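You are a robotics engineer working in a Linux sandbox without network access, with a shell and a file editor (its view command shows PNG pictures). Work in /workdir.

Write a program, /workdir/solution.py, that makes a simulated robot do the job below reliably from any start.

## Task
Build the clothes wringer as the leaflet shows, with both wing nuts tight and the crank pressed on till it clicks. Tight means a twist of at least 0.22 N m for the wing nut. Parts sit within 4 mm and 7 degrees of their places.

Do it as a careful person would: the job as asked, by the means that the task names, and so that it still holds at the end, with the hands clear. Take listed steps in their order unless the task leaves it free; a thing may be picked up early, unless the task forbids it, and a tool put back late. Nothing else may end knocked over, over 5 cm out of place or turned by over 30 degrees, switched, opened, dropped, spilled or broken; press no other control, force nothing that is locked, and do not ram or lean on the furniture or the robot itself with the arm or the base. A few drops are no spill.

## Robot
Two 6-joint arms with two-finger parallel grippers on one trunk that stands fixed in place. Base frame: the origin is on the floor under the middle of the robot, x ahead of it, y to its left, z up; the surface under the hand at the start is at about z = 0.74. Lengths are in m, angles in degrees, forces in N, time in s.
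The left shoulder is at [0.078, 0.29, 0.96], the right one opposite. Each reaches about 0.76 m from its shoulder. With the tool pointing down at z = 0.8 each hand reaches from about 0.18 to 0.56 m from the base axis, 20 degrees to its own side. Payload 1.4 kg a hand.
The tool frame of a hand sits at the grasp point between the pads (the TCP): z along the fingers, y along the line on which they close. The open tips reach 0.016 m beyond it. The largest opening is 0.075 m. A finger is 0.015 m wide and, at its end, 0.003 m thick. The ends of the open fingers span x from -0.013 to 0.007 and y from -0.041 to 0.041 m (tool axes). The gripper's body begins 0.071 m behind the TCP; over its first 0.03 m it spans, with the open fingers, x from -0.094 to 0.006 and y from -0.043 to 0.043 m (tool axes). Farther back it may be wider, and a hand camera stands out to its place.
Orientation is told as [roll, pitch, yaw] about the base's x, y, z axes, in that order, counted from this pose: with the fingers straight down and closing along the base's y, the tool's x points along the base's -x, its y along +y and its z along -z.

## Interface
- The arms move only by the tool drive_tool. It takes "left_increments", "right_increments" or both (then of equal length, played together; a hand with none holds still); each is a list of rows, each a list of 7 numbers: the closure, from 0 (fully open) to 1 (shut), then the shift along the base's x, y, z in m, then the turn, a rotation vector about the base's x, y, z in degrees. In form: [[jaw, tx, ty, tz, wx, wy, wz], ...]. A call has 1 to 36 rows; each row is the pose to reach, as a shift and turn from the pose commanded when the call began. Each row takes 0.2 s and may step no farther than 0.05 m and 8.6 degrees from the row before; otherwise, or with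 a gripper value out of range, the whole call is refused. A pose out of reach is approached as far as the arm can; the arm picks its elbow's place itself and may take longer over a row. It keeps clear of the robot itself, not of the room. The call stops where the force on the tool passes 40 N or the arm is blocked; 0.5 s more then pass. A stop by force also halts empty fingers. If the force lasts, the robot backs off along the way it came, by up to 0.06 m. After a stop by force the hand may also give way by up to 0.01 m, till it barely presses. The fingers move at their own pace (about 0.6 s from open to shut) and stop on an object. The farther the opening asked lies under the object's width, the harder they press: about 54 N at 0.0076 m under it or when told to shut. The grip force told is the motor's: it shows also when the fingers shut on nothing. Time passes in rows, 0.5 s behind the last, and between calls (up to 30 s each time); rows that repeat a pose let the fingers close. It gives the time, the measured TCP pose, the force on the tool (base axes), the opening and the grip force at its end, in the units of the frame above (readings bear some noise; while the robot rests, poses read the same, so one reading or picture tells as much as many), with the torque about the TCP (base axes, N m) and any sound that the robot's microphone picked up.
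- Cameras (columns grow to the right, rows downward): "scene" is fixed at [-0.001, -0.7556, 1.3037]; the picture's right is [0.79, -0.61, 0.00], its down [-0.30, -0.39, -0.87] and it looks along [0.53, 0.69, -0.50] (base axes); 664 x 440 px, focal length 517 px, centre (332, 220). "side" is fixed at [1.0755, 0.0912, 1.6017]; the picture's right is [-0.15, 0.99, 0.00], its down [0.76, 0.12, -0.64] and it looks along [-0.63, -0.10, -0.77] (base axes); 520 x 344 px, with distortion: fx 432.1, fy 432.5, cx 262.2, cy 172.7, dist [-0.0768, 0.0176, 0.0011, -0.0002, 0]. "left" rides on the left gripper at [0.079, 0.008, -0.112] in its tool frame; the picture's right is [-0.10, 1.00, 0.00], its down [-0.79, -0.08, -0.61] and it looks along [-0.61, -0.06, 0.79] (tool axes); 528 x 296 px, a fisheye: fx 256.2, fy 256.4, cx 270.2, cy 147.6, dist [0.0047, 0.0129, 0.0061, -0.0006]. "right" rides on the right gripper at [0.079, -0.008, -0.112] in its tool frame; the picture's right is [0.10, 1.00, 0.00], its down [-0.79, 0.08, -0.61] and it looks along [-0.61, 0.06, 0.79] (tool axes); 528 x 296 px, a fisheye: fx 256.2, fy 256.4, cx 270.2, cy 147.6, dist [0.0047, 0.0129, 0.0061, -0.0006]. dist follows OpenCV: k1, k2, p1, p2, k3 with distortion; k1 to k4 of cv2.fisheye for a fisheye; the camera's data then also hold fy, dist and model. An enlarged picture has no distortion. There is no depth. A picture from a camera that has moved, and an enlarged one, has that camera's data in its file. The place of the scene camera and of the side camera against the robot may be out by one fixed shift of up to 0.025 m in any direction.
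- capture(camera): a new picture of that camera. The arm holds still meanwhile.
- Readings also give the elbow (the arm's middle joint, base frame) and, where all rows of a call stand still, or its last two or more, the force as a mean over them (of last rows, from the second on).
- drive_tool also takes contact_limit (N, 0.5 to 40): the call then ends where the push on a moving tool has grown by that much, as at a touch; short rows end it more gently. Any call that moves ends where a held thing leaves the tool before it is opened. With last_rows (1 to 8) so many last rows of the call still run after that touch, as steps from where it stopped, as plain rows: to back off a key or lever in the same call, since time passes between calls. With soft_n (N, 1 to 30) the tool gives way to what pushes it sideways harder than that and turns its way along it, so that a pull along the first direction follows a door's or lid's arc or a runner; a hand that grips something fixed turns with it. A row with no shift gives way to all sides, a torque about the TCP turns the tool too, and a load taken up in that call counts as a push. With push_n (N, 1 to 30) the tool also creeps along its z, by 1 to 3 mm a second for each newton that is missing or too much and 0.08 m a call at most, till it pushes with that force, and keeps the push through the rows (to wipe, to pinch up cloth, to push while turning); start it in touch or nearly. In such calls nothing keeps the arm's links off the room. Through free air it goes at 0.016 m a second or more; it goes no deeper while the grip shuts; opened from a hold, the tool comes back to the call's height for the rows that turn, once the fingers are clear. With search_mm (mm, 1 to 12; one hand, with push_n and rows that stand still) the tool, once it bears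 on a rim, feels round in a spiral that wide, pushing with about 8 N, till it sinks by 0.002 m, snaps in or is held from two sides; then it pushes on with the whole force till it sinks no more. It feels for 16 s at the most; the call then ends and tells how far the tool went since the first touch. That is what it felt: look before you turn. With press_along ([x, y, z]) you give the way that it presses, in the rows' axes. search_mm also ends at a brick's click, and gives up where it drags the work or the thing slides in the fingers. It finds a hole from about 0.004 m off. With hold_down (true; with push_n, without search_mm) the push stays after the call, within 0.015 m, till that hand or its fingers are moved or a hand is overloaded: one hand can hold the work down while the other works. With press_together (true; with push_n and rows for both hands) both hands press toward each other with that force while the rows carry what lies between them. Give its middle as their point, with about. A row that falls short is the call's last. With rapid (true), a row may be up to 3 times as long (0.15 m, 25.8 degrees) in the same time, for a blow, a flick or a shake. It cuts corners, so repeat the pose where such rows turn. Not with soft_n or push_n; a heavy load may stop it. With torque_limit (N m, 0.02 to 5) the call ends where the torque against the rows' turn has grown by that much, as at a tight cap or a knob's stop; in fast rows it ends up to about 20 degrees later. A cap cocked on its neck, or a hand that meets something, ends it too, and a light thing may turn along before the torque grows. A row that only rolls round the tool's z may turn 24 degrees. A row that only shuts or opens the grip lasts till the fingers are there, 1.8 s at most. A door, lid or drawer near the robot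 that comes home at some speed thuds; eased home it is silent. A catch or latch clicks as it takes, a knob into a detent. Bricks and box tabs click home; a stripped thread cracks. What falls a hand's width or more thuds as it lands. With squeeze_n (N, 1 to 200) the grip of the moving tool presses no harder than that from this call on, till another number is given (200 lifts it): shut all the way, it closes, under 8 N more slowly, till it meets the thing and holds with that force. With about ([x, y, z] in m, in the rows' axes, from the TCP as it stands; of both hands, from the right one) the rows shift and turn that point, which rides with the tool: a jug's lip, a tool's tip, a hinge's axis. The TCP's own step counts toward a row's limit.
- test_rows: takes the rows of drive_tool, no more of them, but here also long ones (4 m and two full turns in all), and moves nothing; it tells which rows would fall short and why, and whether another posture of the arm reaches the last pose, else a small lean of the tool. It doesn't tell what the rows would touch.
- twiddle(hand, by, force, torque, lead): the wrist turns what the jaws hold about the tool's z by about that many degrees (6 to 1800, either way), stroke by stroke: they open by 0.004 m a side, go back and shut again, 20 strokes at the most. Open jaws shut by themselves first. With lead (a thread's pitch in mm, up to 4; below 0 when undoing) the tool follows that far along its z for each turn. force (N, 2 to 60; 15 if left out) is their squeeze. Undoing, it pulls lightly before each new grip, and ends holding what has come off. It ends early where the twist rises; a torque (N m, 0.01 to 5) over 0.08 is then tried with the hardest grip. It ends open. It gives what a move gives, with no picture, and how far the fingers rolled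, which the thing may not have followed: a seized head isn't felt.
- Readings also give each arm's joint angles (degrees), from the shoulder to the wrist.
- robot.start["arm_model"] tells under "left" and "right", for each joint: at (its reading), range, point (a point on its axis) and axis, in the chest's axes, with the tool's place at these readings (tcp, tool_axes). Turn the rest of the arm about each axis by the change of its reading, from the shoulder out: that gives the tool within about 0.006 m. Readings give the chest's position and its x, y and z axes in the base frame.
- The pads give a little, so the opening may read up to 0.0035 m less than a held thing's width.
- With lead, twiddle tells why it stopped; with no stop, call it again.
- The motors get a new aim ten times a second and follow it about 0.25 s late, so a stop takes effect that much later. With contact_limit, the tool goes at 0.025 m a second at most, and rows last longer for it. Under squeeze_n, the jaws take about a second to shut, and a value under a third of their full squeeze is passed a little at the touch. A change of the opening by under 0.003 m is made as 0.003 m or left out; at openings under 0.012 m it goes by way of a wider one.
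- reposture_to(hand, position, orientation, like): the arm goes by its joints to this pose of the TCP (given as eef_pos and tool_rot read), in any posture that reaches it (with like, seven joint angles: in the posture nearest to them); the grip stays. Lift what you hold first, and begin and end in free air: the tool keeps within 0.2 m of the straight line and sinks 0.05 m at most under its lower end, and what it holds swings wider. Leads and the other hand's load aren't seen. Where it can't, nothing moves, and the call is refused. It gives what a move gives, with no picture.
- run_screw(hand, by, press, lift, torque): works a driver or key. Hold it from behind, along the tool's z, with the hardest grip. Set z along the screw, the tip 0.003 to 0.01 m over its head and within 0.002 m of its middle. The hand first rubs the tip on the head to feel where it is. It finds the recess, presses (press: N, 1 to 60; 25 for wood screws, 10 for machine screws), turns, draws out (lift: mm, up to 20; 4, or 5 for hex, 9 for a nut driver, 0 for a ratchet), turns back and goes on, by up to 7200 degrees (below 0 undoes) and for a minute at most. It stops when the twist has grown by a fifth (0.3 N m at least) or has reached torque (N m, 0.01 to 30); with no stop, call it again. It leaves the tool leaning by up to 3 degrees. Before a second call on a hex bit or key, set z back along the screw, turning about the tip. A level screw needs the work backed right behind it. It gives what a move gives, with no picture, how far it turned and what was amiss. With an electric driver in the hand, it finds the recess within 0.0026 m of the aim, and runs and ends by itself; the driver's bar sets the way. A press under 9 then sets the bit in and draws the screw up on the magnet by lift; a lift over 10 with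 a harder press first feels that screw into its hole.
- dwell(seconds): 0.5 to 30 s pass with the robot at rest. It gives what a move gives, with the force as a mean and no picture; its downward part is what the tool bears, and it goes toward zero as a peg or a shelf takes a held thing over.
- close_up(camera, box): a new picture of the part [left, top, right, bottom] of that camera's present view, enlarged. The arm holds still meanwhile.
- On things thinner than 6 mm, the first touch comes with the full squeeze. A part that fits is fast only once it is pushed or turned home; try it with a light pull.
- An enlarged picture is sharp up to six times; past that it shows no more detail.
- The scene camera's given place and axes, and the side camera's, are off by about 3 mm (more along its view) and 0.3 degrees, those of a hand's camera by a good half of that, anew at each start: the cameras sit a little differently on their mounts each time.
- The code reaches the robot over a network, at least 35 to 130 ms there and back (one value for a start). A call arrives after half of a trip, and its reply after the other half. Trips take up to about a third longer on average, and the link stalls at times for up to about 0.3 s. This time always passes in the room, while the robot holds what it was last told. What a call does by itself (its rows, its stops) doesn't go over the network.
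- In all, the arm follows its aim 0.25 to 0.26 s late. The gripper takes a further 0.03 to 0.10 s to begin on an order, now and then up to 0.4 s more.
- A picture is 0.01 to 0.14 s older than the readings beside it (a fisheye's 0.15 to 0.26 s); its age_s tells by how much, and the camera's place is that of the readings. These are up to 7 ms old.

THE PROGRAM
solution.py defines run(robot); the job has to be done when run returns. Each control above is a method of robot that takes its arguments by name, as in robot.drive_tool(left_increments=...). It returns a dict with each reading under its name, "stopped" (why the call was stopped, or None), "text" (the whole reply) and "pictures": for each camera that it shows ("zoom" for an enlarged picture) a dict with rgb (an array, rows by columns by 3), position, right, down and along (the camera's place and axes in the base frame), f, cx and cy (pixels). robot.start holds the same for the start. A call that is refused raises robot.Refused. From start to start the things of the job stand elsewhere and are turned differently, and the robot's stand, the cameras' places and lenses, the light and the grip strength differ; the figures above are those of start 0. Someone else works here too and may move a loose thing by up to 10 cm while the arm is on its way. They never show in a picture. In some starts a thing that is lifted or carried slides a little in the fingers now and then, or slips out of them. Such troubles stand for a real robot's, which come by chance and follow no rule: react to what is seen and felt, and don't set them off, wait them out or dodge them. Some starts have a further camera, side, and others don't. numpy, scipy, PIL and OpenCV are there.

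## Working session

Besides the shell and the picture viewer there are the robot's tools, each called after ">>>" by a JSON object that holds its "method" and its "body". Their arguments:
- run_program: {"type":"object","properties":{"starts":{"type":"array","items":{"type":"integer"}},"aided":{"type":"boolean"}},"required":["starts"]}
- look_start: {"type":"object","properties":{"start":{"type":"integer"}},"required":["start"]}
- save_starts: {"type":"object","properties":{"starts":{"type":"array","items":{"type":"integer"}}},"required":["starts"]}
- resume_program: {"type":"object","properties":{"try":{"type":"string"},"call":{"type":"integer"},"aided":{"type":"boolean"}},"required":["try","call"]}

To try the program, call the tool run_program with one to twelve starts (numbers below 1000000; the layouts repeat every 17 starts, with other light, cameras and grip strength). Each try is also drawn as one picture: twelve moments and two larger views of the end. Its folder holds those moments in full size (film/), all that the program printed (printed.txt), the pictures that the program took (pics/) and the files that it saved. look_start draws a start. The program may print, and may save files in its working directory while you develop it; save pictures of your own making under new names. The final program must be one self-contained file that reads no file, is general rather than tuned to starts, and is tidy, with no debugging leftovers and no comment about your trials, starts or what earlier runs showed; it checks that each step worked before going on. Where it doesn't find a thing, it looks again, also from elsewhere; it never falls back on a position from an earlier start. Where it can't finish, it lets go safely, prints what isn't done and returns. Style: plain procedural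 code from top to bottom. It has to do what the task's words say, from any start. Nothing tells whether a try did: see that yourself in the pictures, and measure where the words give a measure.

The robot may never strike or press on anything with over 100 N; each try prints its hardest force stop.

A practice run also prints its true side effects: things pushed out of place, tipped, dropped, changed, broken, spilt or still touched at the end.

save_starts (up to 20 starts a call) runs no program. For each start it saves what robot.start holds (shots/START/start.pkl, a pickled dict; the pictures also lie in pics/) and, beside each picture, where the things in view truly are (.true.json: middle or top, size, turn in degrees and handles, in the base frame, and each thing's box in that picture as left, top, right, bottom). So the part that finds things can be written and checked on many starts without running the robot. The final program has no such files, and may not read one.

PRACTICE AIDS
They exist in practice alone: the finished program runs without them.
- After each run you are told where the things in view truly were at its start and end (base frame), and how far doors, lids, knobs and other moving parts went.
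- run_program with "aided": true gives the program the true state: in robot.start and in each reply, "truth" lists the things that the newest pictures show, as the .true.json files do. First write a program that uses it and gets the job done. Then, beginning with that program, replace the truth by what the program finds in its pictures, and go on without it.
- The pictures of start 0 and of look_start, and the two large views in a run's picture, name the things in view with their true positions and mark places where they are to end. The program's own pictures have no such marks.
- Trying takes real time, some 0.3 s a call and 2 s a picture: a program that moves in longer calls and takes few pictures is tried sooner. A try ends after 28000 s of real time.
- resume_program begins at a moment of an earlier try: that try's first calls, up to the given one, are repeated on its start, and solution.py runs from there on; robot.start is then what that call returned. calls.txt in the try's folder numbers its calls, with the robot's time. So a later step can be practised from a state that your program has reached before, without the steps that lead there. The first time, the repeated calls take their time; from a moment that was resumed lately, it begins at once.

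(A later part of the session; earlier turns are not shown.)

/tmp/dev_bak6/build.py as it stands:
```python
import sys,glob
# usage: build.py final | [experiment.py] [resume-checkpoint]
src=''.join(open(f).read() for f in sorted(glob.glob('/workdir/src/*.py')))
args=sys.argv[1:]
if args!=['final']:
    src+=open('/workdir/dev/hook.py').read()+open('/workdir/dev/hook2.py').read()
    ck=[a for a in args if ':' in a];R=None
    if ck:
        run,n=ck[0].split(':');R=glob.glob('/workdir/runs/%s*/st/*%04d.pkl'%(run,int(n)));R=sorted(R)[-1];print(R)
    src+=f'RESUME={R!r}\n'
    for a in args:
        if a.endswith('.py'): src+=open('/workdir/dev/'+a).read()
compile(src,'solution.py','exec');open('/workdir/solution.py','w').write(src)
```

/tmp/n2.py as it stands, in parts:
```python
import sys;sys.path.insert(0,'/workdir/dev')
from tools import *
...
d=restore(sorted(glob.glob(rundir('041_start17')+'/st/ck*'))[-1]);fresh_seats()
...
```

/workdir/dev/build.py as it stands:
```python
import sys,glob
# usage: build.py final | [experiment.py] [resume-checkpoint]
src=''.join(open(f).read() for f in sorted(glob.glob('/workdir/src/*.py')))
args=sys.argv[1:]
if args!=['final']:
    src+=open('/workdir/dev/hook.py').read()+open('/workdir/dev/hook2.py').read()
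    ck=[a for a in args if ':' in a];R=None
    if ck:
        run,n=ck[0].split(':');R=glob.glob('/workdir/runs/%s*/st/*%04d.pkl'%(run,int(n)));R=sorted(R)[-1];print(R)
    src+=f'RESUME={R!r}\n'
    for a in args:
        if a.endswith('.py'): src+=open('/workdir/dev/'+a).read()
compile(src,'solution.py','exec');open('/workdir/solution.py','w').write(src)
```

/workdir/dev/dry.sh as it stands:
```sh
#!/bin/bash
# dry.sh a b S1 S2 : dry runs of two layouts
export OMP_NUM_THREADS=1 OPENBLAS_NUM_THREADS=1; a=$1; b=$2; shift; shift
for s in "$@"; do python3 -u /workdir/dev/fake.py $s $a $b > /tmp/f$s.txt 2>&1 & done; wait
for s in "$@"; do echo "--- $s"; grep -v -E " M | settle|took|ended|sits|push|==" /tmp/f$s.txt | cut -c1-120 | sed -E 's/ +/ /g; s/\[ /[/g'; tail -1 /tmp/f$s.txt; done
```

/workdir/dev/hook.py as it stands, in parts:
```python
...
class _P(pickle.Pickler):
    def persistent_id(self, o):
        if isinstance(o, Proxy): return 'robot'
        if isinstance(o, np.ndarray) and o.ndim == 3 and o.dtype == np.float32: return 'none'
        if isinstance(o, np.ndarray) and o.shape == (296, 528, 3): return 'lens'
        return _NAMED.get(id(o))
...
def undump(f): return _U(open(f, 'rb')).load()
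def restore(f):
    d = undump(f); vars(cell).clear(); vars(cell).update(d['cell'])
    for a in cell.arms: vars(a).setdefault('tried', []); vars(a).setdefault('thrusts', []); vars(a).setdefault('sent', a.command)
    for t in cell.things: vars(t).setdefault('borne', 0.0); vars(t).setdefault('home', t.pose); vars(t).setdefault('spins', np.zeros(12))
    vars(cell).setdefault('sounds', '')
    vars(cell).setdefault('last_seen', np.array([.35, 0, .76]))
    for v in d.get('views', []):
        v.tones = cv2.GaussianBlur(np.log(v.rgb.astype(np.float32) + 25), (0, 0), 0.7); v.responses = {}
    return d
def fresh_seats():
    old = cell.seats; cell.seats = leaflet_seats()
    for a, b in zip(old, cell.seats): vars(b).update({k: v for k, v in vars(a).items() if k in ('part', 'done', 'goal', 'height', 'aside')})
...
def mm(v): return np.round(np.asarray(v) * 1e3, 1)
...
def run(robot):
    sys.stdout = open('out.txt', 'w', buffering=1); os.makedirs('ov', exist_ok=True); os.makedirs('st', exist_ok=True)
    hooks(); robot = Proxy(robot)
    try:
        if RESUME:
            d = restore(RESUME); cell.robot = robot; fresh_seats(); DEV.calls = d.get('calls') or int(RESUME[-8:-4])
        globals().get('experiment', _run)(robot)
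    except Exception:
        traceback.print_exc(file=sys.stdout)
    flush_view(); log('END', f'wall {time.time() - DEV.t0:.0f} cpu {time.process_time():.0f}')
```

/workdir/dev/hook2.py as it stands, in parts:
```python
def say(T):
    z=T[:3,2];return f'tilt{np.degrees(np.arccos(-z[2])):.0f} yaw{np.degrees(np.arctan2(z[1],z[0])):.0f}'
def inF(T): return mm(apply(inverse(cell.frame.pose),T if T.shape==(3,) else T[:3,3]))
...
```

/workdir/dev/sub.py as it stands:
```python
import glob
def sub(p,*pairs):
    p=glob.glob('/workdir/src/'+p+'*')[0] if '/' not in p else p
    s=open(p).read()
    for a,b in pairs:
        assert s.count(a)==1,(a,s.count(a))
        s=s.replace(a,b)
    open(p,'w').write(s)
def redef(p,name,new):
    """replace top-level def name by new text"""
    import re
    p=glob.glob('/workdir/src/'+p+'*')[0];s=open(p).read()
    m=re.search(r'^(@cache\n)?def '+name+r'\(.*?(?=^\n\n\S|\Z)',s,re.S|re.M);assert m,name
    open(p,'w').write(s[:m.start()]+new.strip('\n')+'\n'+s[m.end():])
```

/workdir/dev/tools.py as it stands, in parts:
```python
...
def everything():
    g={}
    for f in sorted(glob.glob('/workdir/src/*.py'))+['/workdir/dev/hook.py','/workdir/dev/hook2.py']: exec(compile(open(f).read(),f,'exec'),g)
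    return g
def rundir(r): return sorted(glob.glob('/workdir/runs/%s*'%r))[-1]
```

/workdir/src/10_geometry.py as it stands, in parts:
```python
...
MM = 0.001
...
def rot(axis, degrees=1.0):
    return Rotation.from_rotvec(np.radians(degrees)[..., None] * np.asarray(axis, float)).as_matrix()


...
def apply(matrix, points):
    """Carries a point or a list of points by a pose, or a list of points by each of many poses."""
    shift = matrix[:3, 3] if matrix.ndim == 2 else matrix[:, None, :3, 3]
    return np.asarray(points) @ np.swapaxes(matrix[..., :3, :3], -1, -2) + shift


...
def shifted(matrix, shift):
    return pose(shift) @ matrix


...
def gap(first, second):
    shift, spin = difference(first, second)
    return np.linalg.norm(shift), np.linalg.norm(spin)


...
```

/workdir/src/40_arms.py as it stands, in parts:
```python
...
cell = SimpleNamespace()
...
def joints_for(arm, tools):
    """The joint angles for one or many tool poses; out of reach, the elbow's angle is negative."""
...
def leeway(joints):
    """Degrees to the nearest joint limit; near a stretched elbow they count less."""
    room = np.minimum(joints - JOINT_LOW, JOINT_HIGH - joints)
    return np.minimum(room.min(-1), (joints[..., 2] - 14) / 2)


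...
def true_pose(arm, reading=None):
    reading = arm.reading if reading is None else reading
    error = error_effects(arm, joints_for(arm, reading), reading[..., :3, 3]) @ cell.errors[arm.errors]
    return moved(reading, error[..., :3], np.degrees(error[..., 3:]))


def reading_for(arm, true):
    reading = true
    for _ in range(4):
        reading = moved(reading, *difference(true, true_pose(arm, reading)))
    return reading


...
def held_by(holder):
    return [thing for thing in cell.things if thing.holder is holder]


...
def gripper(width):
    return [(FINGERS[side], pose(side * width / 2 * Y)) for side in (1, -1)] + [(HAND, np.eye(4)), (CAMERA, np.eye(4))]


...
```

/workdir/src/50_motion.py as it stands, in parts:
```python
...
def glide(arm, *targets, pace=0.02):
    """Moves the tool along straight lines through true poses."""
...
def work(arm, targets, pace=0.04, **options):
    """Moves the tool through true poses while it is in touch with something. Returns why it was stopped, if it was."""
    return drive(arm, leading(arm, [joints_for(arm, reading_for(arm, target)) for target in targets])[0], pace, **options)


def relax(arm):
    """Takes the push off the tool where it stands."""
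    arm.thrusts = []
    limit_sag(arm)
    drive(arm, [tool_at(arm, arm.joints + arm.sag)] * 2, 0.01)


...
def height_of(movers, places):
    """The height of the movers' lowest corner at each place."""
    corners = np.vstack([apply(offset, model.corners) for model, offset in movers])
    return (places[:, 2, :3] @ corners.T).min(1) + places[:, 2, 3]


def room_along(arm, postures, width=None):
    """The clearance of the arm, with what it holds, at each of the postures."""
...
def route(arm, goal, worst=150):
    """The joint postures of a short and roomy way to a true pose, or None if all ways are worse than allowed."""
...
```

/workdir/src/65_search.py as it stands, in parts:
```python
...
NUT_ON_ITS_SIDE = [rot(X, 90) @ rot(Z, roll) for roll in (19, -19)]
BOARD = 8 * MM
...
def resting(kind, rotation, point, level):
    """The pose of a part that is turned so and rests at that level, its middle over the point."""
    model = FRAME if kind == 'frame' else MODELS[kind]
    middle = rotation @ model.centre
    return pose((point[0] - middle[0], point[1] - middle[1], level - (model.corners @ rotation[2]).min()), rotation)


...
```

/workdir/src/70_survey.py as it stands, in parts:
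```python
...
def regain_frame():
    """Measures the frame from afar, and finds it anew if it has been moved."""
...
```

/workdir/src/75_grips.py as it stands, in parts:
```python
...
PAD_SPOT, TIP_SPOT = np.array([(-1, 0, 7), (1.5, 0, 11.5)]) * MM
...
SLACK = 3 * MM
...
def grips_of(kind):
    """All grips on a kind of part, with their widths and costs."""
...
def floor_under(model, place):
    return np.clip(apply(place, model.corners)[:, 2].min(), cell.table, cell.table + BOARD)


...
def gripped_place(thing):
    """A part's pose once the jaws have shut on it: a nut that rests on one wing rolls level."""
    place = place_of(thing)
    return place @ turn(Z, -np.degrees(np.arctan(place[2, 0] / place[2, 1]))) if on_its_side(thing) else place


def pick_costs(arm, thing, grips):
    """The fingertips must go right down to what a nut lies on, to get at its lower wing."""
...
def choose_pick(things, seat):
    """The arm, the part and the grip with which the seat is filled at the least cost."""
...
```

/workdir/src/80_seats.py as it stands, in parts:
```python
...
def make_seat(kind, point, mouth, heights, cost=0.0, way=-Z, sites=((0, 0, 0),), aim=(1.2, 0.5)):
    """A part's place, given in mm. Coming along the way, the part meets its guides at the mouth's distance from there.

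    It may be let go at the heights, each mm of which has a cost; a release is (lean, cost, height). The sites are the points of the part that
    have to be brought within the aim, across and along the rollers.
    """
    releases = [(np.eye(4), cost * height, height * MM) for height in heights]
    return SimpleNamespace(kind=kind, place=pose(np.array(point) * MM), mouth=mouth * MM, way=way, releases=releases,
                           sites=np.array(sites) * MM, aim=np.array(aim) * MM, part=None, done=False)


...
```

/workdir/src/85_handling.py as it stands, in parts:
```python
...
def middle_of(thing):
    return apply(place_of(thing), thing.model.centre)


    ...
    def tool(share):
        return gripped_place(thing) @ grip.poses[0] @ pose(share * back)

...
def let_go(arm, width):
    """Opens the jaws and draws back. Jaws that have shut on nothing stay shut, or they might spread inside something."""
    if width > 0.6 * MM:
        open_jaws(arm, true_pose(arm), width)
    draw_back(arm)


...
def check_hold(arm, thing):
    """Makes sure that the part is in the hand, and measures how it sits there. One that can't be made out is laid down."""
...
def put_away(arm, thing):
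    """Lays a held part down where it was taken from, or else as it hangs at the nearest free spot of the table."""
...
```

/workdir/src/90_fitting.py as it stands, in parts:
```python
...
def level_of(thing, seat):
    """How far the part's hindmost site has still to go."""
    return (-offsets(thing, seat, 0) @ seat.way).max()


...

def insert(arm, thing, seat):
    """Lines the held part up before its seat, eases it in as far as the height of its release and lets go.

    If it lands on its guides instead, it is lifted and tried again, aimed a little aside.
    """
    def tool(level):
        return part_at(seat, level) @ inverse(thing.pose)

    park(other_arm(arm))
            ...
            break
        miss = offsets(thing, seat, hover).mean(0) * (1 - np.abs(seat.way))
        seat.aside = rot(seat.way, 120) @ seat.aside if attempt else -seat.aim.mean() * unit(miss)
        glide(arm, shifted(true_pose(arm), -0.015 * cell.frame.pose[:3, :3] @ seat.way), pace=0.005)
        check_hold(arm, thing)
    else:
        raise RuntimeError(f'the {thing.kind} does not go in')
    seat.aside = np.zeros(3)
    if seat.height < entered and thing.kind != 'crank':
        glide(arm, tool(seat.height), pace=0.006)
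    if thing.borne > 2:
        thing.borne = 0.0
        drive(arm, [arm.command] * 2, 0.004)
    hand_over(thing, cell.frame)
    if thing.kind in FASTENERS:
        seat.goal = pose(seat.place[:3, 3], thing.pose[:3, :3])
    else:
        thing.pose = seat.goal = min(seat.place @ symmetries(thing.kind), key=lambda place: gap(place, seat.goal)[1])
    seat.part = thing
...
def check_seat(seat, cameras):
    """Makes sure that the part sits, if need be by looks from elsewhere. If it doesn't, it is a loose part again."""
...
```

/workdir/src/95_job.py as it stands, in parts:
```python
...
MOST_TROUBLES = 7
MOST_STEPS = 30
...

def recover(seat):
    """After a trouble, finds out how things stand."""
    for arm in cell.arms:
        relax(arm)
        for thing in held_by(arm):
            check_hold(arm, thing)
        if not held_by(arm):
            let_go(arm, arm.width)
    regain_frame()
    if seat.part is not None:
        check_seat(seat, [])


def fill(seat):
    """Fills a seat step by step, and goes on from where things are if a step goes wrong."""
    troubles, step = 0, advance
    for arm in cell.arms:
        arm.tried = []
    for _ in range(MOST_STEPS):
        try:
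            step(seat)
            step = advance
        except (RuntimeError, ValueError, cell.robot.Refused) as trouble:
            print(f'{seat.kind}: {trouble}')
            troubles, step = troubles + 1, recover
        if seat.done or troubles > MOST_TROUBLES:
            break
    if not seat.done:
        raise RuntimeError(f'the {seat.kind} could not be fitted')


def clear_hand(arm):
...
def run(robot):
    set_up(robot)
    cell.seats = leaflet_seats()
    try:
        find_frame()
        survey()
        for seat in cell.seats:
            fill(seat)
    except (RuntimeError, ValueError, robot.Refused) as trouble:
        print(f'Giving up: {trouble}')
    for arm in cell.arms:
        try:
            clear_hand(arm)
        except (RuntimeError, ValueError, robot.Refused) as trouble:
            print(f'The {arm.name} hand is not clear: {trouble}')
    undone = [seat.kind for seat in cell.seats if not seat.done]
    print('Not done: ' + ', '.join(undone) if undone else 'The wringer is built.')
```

```bash
cd /workdir; cat > /tmp/ed.py <<'EOF'
import sys;sys.path.insert(0,'/workdir/dev')
from sub import *
sub('90',("""    if seat.height < entered and thing.kind != 'crank':
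        glide(arm, tool(seat.height), pace=0.006)
""","""    if seat.height < entered and thing.kind != 'crank':
        lower(arm, np.clip(level_of(thing, seat), entered - 5 * MM, entered + 3 * MM) - seat.height)
"""),
("""def insert(arm, thing, seat):""",'''def lower(arm, distance):
    """Lowers a held part between its guides in short stretches, until it has gone so far or sticks."""
    start = true_pose(arm)
    for depth in np.linspace(0, distance, int(distance / 0.02) + 2)[1:]:
        target = shifted(start, -depth * Z)
        if work(arm, [target] * 2, 0.007) or gap(true_pose(arm), target)[0] > 0.008:
            return relax(arm)


def insert(arm, thing, seat):'''))
sub('80',("part=None, done=False)","part=None, done=False, troubles=0)"))
redef('95','recover','''
def recover(seat):
    """After a trouble, finds out how things stand. A part that keeps giving trouble is laid down, to be taken anew."""
    for arm in cell.arms:
        relax(arm)
        for thing in held_by(arm):
            check_hold(arm, thing)
            if seat.troubles % 3 == 0:
                put_away(arm, thing)
        if not held_by(arm) and room_along(arm, [arm.joints])[0] < 0.01:
            let_go(arm, arm.width)
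    regain_frame()
    if seat.part is not None:
        check_seat(seat, [])
''')
redef('95','fill','''
def fill(seat):
    """Fills a seat step by step, and goes on from where things are if a step goes wrong."""
    step = advance
    for arm in cell.arms:
        arm.tried = []
    for _ in range(MOST_STEPS):
        try:
            step(seat)
            step = advance
        except cell.mishaps as trouble:
            print(f'{seat.kind}: {trouble}')
            seat.troubles, step = seat.troubles + 1, recover
        if seat.done or seat.troubles > MOST_TROUBLES:
            break
    if not seat.done:
        raise RuntimeError(f'the {seat.kind} could not be fitted')
''')
sub('95',("""    except (RuntimeError, ValueError, robot.Refused) as trouble:
        print(f'Giving""","""    except cell.mishaps as trouble:
        print(f'Giving"""),("""        except (RuntimeError, ValueError, robot.Refused) as trouble:
            print(f'The {arm""","""        except cell.mishaps as trouble:
            print(f'The {arm"""))
sub('40',("    cell.robot = robot\n","    cell.robot, cell.mishaps = robot, (RuntimeError, ValueError, IndexError, robot.Refused)\n"))
sub('/workdir/dev/hook.py',("    vars(cell).setdefault('sounds', '')\n","    vars(cell).setdefault('sounds', ''); vars(cell).setdefault('mishaps', (RuntimeError, ValueError, IndexError))\n"),
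("    def persistent_id(self, o):\n","    def persistent_id(self, o):\n        if o is vars(cell).get('mishaps'): return 'none'\n"),
("d = undump(f); vars(cell).clear(); vars(cell).update(d['cell'])","d = undump(f); vars(cell).clear(); vars(cell).update(d['cell']); vars(cell).pop('mishaps', None)"),
("cell.robot = robot; fresh_seats()","cell.robot = robot; cell.mishaps += (robot.Refused,); fresh_seats()"))
EOF
python3 /tmp/ed.py; cat dev/fake.py; cat dev/tools.py | head -60; cat /tmp/n2.py; cat /tmp/nw.py
```

```text
# fake.py CKFILE [first last] : kinematic dry run of the planner from a checkpoint
import sys;sys.path.insert(0,'/workdir/dev')
from tools import *
g=everything();globals().update(g)
def f_drive(arm,commands,pace=.04,**o):
    motor=arm.joints;n=0
    for a,b in zip([arm.command]+list(commands),commands):
        l,an=gap(a,b);n+=int(max(l/pace,an/min(7.5,400*pace)))+1
    for j in joints_for(arm,np.array(commands))-arm.sag: motor=motor.clip(j-LAG,j+LAG)
    follow_play(arm,commands);arm.command=commands[-1]
    if leeway(motor)<-1: log('  !! leeway',motor)
    arm.joints=motor;arm.reading=tool_at(arm,motor);arm.width=arm.opening if arm.opening>0 else FK.width
    DEV.calls+=1;DEV.t+=.2*n+.7
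FK=SimpleNamespace(width=0)
g['drive']=f_drive
def f_snap(arm,*a): DEV.calls+=1;DEV.t+=.5;return SimpleNamespace(arm=arm)
g['find_spin']=g['find_side']=lambda *a:None;g['snap']=f_snap;g['observe']=lambda *a,**k:True;g['checkpoint']=lambda t:log('==',t,f'cpu {time.process_time():.0f}')
g['more_hooks']()
_t=g['take']
def f_take(arm,thing,grip,*a,**k): FK.width=grip.widths[0];return _t(arm,thing,grip,*a,**k)
g['take']=f_take
FR=SimpleNamespace(Refused=ZeroDivisionError)
def f_tighten(seat): seat.done=True
g['tighten']=lambda s:None;g['sits']=lambda *a:True;g['slide_on']=lambda *a:True;g['push']=lambda *a:setattr(cell,'sounds','snap'*(a[0].side<0));g['regain_frame']=lambda:None;g['start_thread']=lambda *a:True
_r=restore
def restore(f):
    d=_r(f);cell.robot=FR;return d
if __name__=='__main__':
    f=sys.argv[1];f=f if '/' in f else f'/workdir/ck/{f}.pkl'
    restore(f);cell.seats=leaflet_seats()
    a,b=(map(int,sys.argv[2:4]) if len(sys.argv)>3 else (0,17))
    for k,seat in enumerate(cell.seats[:b]):
        if k<a:
            th=[t for t in held_by(None) if t.kind==seat.kind][0];th.holder,th.pose,seat.part=cell.frame,seat.place,th;seat.done=True
        else:
            try: g['fill'](seat)
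            except Exception: traceback.print_exc(limit=-3,file=sys.stdout);dump(dict(cell=vars(cell)),'/tmp/fail.pkl');break
import sys,os,json,glob,pickle,time
def load(*names):
    g={}
    for n in names: exec(compile(open(glob.glob(f'/workdir/src/{n}*.py')[0]).read(),n,'exec'),g)
    return g
import numpy as np,cv2
def pic(run,n):
    f=glob.glob('/workdir/runs/%03d_*/pics/%03d_*.png'%(run,n))[0]
    d=json.load(open(f[:-3]+'json'));d['rgb']=cv2.imread(f)[:,:,::-1].copy();return d
def overlay(G,view,bodies,scale=1.5,screens=(),cols=((0,255,255),(255,0,255),(0,0,255),(255,255,0)),text=''):
    im=cv2.resize(view.rgb[:,:,::-1],None,fx=scale,fy=scale,interpolation=cv2.INTER_CUBIC)
    for k,(m,p) in enumerate(bodies):
        i=G['visible_edges'](view,m,p,list(screens)+[b for j,b in enumerate(bodies) if j!=k],most=3000)
        px=(G['project'](view,G['apply'](p,m.points[i]))+.5)*scale-.5
        for u,v in px: cv2.circle(im,(int(u*16),int(v*16)),12,cols[k%len(cols)],-1,cv2.LINE_AA,4)
    cv2.putText(im,text,(3,14),0,.5,(0,255,0),1)
    return im
def tile(ims,n,out='/workdir/v/s.png'):
    H=max(i.shape[0] for i in ims);W=max(i.shape[1] for i in ims)
    ims=[cv2.copyMakeBorder(i,0,H-i.shape[0],0,W-i.shape[1],0) for i in ims]
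    while len(ims)%n: ims.append(np.zeros_like(ims[0]))
    cv2.imwrite(out,np.vstack([np.hstack(ims[i:i+n]) for i in range(0,len(ims),n)]))
def truth(s):
    T={}
    for f in glob.glob(f'/workdir/shots/{s}/pics/*.true.json'):
        for t in json.load(open(f))['things']: T[(t['name'],tuple(t['centre']))]=t
    return list(T.values())
def everything():
    g={}
    for f in sorted(glob.glob('/workdir/src/*.py'))+['/workdir/dev/hook.py','/workdir/dev/hook2.py']: exec(compile(open(f).read(),f,'exec'),g)
    return g
def rundir(r): return sorted(glob.glob('/workdir/runs/%s*'%r))[-1]
import sys;sys.path.insert(0,'/workdir/dev')
from tools import *
g=everything();globals().update(g)
d=restore(sorted(glob.glob(rundir('041_start17')+'/st/ck*'))[-1]);fresh_seats()
t=[t for t in held_by(None) if t.kind=='wing nut'][0]
G=grips_of('wing nut');print(len(G.poses))
for name,p in (('est',t.pose),('nom',resting('wing nut',rot(Z,-175)@NUT_ON_ITS_SIDE[1],middle_of(t),cell.table+BOARD)),('nom2',resting('wing nut',rot(Z,-175)@NUT_ON_ITS_SIDE[0],middle_of(t),cell.table+BOARD))):
    t.pose=p;tools=p@G.poses;fl=floor_under(t.model,p)
    h=np.array([height_of(gripper(w+2*SLACK)[:2],T[None])[0] for w,T in zip(G.widths,tools)])-fl
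    print(name,Rotation.from_matrix(p[:3,:3]).as_euler('ZYX',degrees=True).round(),mm(fl-cell.table))
    c=[pick_costs(a,t,G) for a in cell.arms]
    for k in np.argsort(-h)[:8]: print('  ',mm(h[k]),mm(G.widths[k]),G.costs[k].round(1),say(tools[k]),[x[k].round(1) for x in c])
import sys,glob;sys.path.insert(0,'/workdir/dev')
from tools import *
g=everything();globals().update(g)
class FR: pass
for f in sys.argv[1:]:
    d=restore(f);arm,goal=d['arm'],d['goal']
    start, end = arm.joints, joints_for(arm, reading_for(arm, goal))
    print(f,arm.name,[t.kind for t in held_by(arm)],start,end,leeway(np.array([start,end])),mm(room_along(arm,[start,end])),inF(true_pose(arm)),inF(goal))
    for e in (start,end):
        for run in ways_off(arm,tool_at(arm,e))[1:]: print('  ',mm(tool_at(arm,run[-1])[:3,3]-tool_at(arm,e)[:3,3]),mm(room_along(arm,run)))
        print()
```

```bash
cd /workdir; export OMP_NUM_THREADS=1; cat > /tmp/n2.py <<'EOF'
import sys;sys.path.insert(0,'/workdir/dev')
from tools import *
g=everything();globals().update(g)
d=restore(sorted(glob.glob(rundir('041_start17')+'/st/ck*'))[-1]);fresh_seats()
t=[t for t in held_by(None) if t.kind=='wing nut'][0]
G=grips_of('wing nut');print(len(G.poses))
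p0=t.pose
for name,p in [('est',t.pose)]+[(f'nom{y}',resting('wing nut',rot(Z,y)@NUT_ON_ITS_SIDE[k%2],middle_of(t),cell.table+BOARD)) for k,y in enumerate(range(-175,180,45))]:
    t.pose=p;tools=gripped_place(t)@G.poses;fl=floor_under(t.model,p)
    c=np.array([pick_costs(a,t,G) for a in cell.arms])
    a,k=np.unravel_index(c.argmin(),c.shape)
    print(name,(c<99).sum(1),'best',a,c[a,k].round(1),mm(G.widths[k]),say(tools[k]),mm(apply(G.poses[k],PAD_SPOT)),'h',mm(height_of(gripper(G.widths[k]+2*SLACK)[:2],tools[[k]])[0]-fl))
t.pose=p0
t0=time.time();arm,th,gr=choose_pick([t],cell.seats[13]);print(time.time()-t0,arm.name,mm(gr.widths),say(gripped_place(t)@gr.poses[0]),mm(apply(gr.poses[0],PAD_SPOT)))
EOF
python3 /tmp/n2.py & cat > /tmp/nw.py <<'EOF'
import sys,glob;sys.path.insert(0,'/workdir/dev')
from tools import *
g=everything();globals().update(g)
for f in sys.argv[1:]:
    d=restore(f);arm,goal=d['arm'],d['goal']
    start, end = arm.joints, joints_for(arm, reading_for(arm, goal))
    print(f,arm.name,[t.kind for t in held_by(arm)],start,end,leeway(np.array([start,end])),mm(room_along(arm,[start,end])),inF(true_pose(arm)),inF(goal))
    for w in (90,1500):
        t=time.time();r=route(arm,goal,w);print(w,None if r is None else (len(r),mm(room_along(arm,r).min())),time.time()-t)
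EOF
python3 /tmp/nw.py $(ls runs/041_start*/st/noway* | awk 'NR%3==1' | head -8); wait
```

```text
1208
est [58 15] best 0 2.2 35.5 tilt6 yaw93 [ 0.   2.  14.4] h 1.0
nom-175 [60 13] best 0 2.0 35.5 tilt50 yaw-85 [ 0.   4.8 14.8] h 1.1
nom-130 [21  0] best 0 2.5 35.5 tilt20 yaw-40 [ 0.   2.5 12.6] h -0.7
nom-85 [19 11] best 1 2.0 35.5 tilt50 yaw5 [ 0.   4.8 14.8] h 1.1
nom-40 [67 11] best 0 1.9 35.5 tilt30 yaw-130 [ 0.   1.3 13.8] h 1.7
nom5 [60 11] best 1 2.0 35.5 tilt50 yaw95 [ 0.   4.8 14.8] h 1.1
nom50 [21  0] best 0 2.5 35.5 tilt10 yaw-40 [ 0.   2.4 16.8] h 0.0
nom95 [21 13] best 1 2.3 35.5 tilt50 yaw5 [ 0.   4.8 14.2] h 1.1
nom140 [68 13] best 0 1.9 35.5 tilt30 yaw50 [ 0.   1.3 13.8] h 1.7
1.2547519207000732 left [35.5] tilt54 yaw-87 [ 0.   4.8 14.8]
runs/041_start26/st/noway0050.pkl right ['drip pan'] [ -4.54  19.05 108.67  30.55   2.9   -9.23] [ 24.82  52.24  54.75  62.39  19.15 -69.16] [47.33 20.37] [22.5  7.5] [ -44.4 -287.2   71. ] [ 48.7 -42.3  58.4]
90 None 0.7741310596466064
1500 (91, np.float64(7.5)) 2.5482921600341797
runs/041_start26/st/noway0074.pkl right ['drip pan'] [ -4.55  18.96 108.71  30.49   2.82  -9.23] [ 24.8   51.92  55.38  61.82  19.27 -69.18] [47.35 20.69] [22.9  7.9] [ -44.3 -287.3   71.4] [ 48.6 -42.1  58.4]
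90 None 0.7857000827789307
1500 (91, np.float64(7.8)) 2.3392226696014404
runs/041_start26/st/noway0098.pkl right ['drip pan'] [ -4.52  18.93 108.75  30.46   2.71  -9.2 ] [ 24.83  52.24  54.85  62.38  19.29 -69.41] [47.37 20.42] [23.7  7.6] [ -44.4 -287.4   71.4] [ 48.5 -42.   58. ]
90 None 0.7520937919616699
1500 (91, np.float64(7.6)) 2.514374256134033
```

```bash
cd /workdir; dev/dry.sh 0 17 9 2 2>&1 | tail -130
```

```text
--- 9
[0 0s] TAKE r drip pan [-10.4 -238. 29.9] w1 tilt1 yaw-147 [-49.6 0. 13. ]
[10 12s] INSERT r drip pan [0. 0. 12.5] h1 tilt10 yaw1
[25 39s] TAKE l bottom bearing [-229.2 0.8 18.1] w27 tilt40 yaw-155 [11. 0. 18.]
[35 54s] INSERT l bottom bearing [0. 126. 70.] h47 tilt40 yaw1
[53 86s] TAKE l bottom bearing [-99.2 -31.4 15.7] w27 tilt39 yaw-128 [-11. 0. 18.]
[54 87s] !! leeway [-38.43 74.77 10.22 95.52 -37.8 45.15]
[63 101s] SETDOWN [-135.6 41.6 7.4] tilt30 yaw-90
[69 116s] TAKE r bottom bearing [-135.6 41.6 17.4] w27 tilt30 yaw90 [-11. 0. 18.]
[79 130s] INSERT r bottom bearing [0. -126. 70.] h47 tilt30 yaw1
[97 160s] TAKE l grey roller [-67.5 218.1 33. ] w44 tilt10 yaw-178 [0. -20. -4.]
[107 174s] INSERT l grey roller [0. 0. 89.2] h1 tilt75 yaw-10
[128 211s] TAKE l tall bearing [-136.9 144.1 29.2] w27 tilt20 yaw4 [11. 0. 42.]
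[138 227s] INSERT l tall bearing [0. 126. 90.] h21 tilt20 yaw1
[157 257s] TAKE r tall bearing [-132. -146.6 29.8] w27 tilt11 yaw4 [-11. 0. 42.]
[167 270s] INSERT r tall bearing [0. -126. 90.] h11 tilt10 yaw1
[186 299s] TAKE l cream roller [-58.5 294.3 28.8] w44 tilt10 yaw2 [0. 0. 4.]
[196 312s] INSERT l cream roller [0. 0. 134.2] h1 tilt31 yaw-19
[218 342s] TAKE l pinned bearing [-107.1 -87.9 21.5] w27 tilt42 yaw7 [11. 0. 16.]
[228 356s] INSERT l pinned bearing [0. 126. 135.] h18 tilt60 yaw1
[245 385s] TAKE r pinned bearing [-133.5 88.8 23.7] w27 tilt21 yaw4 [11. 0. 14.]
[255 400s] INSERT r pinned bearing [0. -126. 135.] h24 tilt20 yaw1
[271 425s] TAKE l spring [-213.2 -76.8 21.9] w17 tilt14 yaw-87 [-0.8 -0.2 25.7]
[281 439s] INSERT l spring [0. 126. 153.] h2 tilt20 yaw1
[297 467s] TAKE r spring [-252. 52.4 14.8] w17 tilt19 yaw177 [0. 3.4 0.1]
[307 482s] INSERT r spring [0. -126. 153.] h8 tilt70 yaw1
[322 512s] TAKE r bridge [-87.9 -339.4 20.3] w56 tilt30 yaw3 [0. 0. 9.]
[332 524s] INSERT r bridge [0. 0. 185.] h1 tilt30 yaw91
[351 552s] TAKE l wing nut [-202.5 147. 12.3] w36 tilt37 yaw-138 [0. 1.8 8.2]
[361 565s] PASS [300. -92.6 897.2] [100.84 -100.84 41.77] tilt63 yaw-31
[363 572s] TAKE r wing nut [-147.6 -66.4 150.1] w4 tilt65 yaw90 [16.9 0. 21.9]
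[376 593s] INSERT r wing nut [-20.7 126. 198. ] h4 tilt70 yaw71
[391 620s] TAKE l wing nut [-219.5 -122.5 16. ] w36 tilt20 yaw-137 [0. 3.4 9.1]
[401 633s] PASS [380. -89.6 1009.8] [69.28 -69.28 69.28] tilt90 yaw-20
[403 638s] TAKE r wing nut [-67.9 -66.6 269.1] w16 tilt50 yaw90 [1. 0. 14.1]
[416 659s] INSERT r wing nut [20.7 -126. 198. ] h4 tilt40 yaw61
[431 686s] TAKE r feed board [-60.5 -431.5 20. ] w46 tilt51 yaw1 [0. -30. 7.]
[441 699s] PASS [300. -100. 1004.8] [0. 0. 180.] tilt50 yaw90
[443 704s] TAKE l feed board [-147.9 -66. 269.4] w10 tilt90 yaw-70 [-17. -131. 5.]
[456 725s] INSERT l feed board [56.5 0. 97. ] h9 tilt90 yaw-69
[473 752s] TAKE l feed board [-60.4 372.3 20.5] w46 tilt20 yaw3 [0. -60. 7.]
[483 767s] PASS [298.2 -3.1 1006.3] [-23.51 40.73 56.77] tilt48 yaw-93
[485 771s] TAKE r feed board [-146.6 34.2 269.4] w10 tilt48 yaw33 [10. 0. 5.]
[498 792s] INSERT r feed board [-56.5 0. 97. ] h9 tilt84 yaw-19
[515 813s] FIND_SHAFT
[521 831s] TAKE l crank [-180.3 -235.7 21.1] w6 tilt40 yaw-92 [0. -2.8 -30. ]
[531 846s] PASS [352.8 121.6 1009.8] [-0. -90. -0.] tilt40 yaw0
[533 851s] TAKE r crank [-65.9 133.2 268.9] w21 tilt79 yaw41 [0. -40. -54.5]
[546 871s] INSERT r crank [0. -168. 89.2] h6 tilt42 yaw108
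[568 907s] TOUCH l tilt75 yaw-74 [0. 134.7 50. ]
[576 921s] TOUCH r tilt75 yaw86 [-0.1 -186.8 88.9]
[580 927s] == crank cpu 141
--- 2
[0 0s] TAKE r drip pan [-5. -238.9 19.9] w1 tilt29 yaw-2 [49.6 40. 16. ]
[10 14s] INSERT r drip pan [0. 0. 12.5] h1 tilt31 yaw72
[24 42s] TAKE l bottom bearing [-121.6 -18.4 16.3] w27 tilt40 yaw32 [-11. 0. 18.]
[34 54s] INSERT l bottom bearing [0. 126. 70.] h47 tilt40 yaw-1
[52 82s] TAKE r bottom bearing [-241.3 18.7 14.2] w27 tilt43 yaw86 [-11. 0. 18.]
[62 97s] INSERT r bottom bearing [0. -126. 70.] h37 tilt40 yaw-1
[81 130s] TAKE l grey roller [-61.7 218. 28.9] w44 tilt10 yaw-1 [0. -20. 4.]
[91 144s] INSERT l grey roller [0. 0. 89.2] h1 tilt75 yaw9
[115 181s] TAKE l tall bearing [-133.9 -148.1 29.2] w27 tilt60 yaw-1 [-4. 0. 37.]
[125 196s] INSERT l tall bearing [0. 126. 90.] h1 tilt60 yaw-1
[145 230s] TAKE r tall bearing [-115. 114.3 28.4] w27 tilt60 yaw94 [-4. 0. 42.]
[155 244s] INSERT r tall bearing [0. -126. 90.] h1 tilt60 yaw-1
[175 277s] TAKE l cream roller [-59.7 298. 28.7] w44 tilt18 yaw55 [-1. 0. 3.9]
[185 290s] INSERT l cream roller [0. 0. 134.2] h1 tilt46 yaw-15
[204 321s] TAKE l pinned bearing [-225.4 -89.6 24. ] w27 tilt50 yaw-109 [-11. 0. 16.]
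[214 335s] INSERT l pinned bearing [0. 126. 135.] h18 tilt50 yaw-1
[231 363s] TAKE r pinned bearing [-133.6 -90.3 21.8] w27 tilt50 yaw-0 [11. 0. 16.]
[241 376s] INSERT r pinned bearing [0. -126. 135.] h18 tilt50 yaw-1
[258 402s] TAKE l spring [-223.2 -29.3 23.2] w17 tilt39 yaw-75 [0.9 0.3 31.7]
[268 416s] INSERT l spring [0. 126. 153.] h2 tilt40 yaw-1
[284 442s] TAKE r spring [-181.5 -34.8 20.8] w17 tilt36 yaw34 [0.3 -0.9 31.7]
[294 454s] INSERT r spring [0. -126. 153.] h2 tilt40 yaw-1
[310 478s] TAKE r bridge [-61.2 -349.4 22.1] w56 tilt30 yaw-2 [0. -30. 9.]
[320 490s] PASS [296.3 2.1 886.1] [57.99 -15.54 140. ] tilt52 yaw111
[322 495s] TAKE l bridge [-302.2 -51.1 149.8] w12 tilt46 yaw-16 [15. 40. 6.]
[335 516s] INSERT l bridge [0. 0. 185.] h1 tilt90 yaw9
[354 547s] TAKE l wing nut [-187. 103.5 13.9] w36 tilt30 yaw-132 [0. 2.6 17.4]
[364 565s] INSERT l wing nut [-20.7 126. 198. ] h4 tilt60 yaw29
[379 591s] TAKE r wing nut [-221. -139.3 14.7] w36 tilt12 yaw96 [0. 4. 16.2]
[389 609s] INSERT r wing nut [20.7 -126. 198. ] h4 tilt80 yaw59
[404 636s] TAKE l feed board [-60.5 377.3 21.1] w46 tilt50 yaw-1 [0. 0. 7.]
[414 650s] PASS [296.9 -1.8 886.8] [-11.78 43.95 28.43] tilt63 yaw-91
[416 656s] TAKE r feed board [-302.1 -51.2 150. ] w10 tilt69 yaw98 [-13. -131. 5.]
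[429 675s] INSERT r feed board [56.5 0. 97. ] h9 tilt90 yaw59
[446 705s] TAKE r feed board [-60.8 -433.3 21.2] w46 tilt21 yaw-1 [0. -30. 7.]
[456 719s] PASS [378.2 3.1 886.8] [46.7 -26.96 112.74] tilt48 yaw93
[458 725s] TAKE l feed board [-222.3 -49.5 149.8] w10 tilt46 yaw-46 [-10. 40. 5.]
[471 746s] INSERT l feed board [-56.5 0. 97. ] h1 tilt90 yaw9
[489 772s] FIND_SHAFT
[494 786s] TAKE r crank [-179.5 -236.7 17.7] w21 tilt8 yaw9 [0. -40. -54.5]
[504 798s] PASS [309.1 27.5 909.5] [-23.51 -40.73 -56.77] tilt46 yaw106
[506 802s] TAKE l crank [-302.4 -50.8 150.3] w21 tilt57 yaw-110 [0. 9. 0.]
[519 820s] PASS [380. 121.6 917.5] [0. 0. 0.] tilt40 yaw-90
[521 824s] TAKE r crank [-224.7 50.1 150.4] w21 tilt63 yaw59 [0. -40. -54.5]
[534 844s] INSERT r crank [0. -168. 89.2] h6 tilt63 yaw58
[556 880s] TOUCH l tilt70 yaw-71 [-0. 134.7 50. ]
[564 896s] TOUCH r tilt90 yaw64 [0.2 -186.9 88.4]
[568 901s] == crank cpu 115
```

```bash
cd /workdir; python3 dev/build.py; df -h /workdir | tail -1; du -sh runs/041_start17 runs; free -m; /usr/bin/time -v python3 dev/sv.py 041_start19 2>&1 | grep -E "Maximum res"
```

```text
/dev/vda        252G  6.3G   75G   8% /
489M	runs/041_start17
4.2G	runs
               total        used        free      shared  buff/cache   available
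Mem:            3984         367        3522          13         332        3617
Swap:              0           0           0
```

```bash
cd /workdir; python3 - <<'EOF'
import subprocess,resource
subprocess.run('python3 dev/sv.py 041_start19 >/dev/null',shell=True);print(resource.getrusage(resource.RUSAGE_CHILDREN).ru_maxrss/1e3)
subprocess.run('python3 dev/fake.py 9 0 4 >/dev/null',shell=True);print(resource.getrusage(resource.RUSAGE_CHILDREN).ru_maxrss/1e3)
EOF
(while true; do free -m | sed -n 2p; sleep 60; done > /tmp/mem.txt 2>&1 &) 
```

```text
233.14
233.14
```

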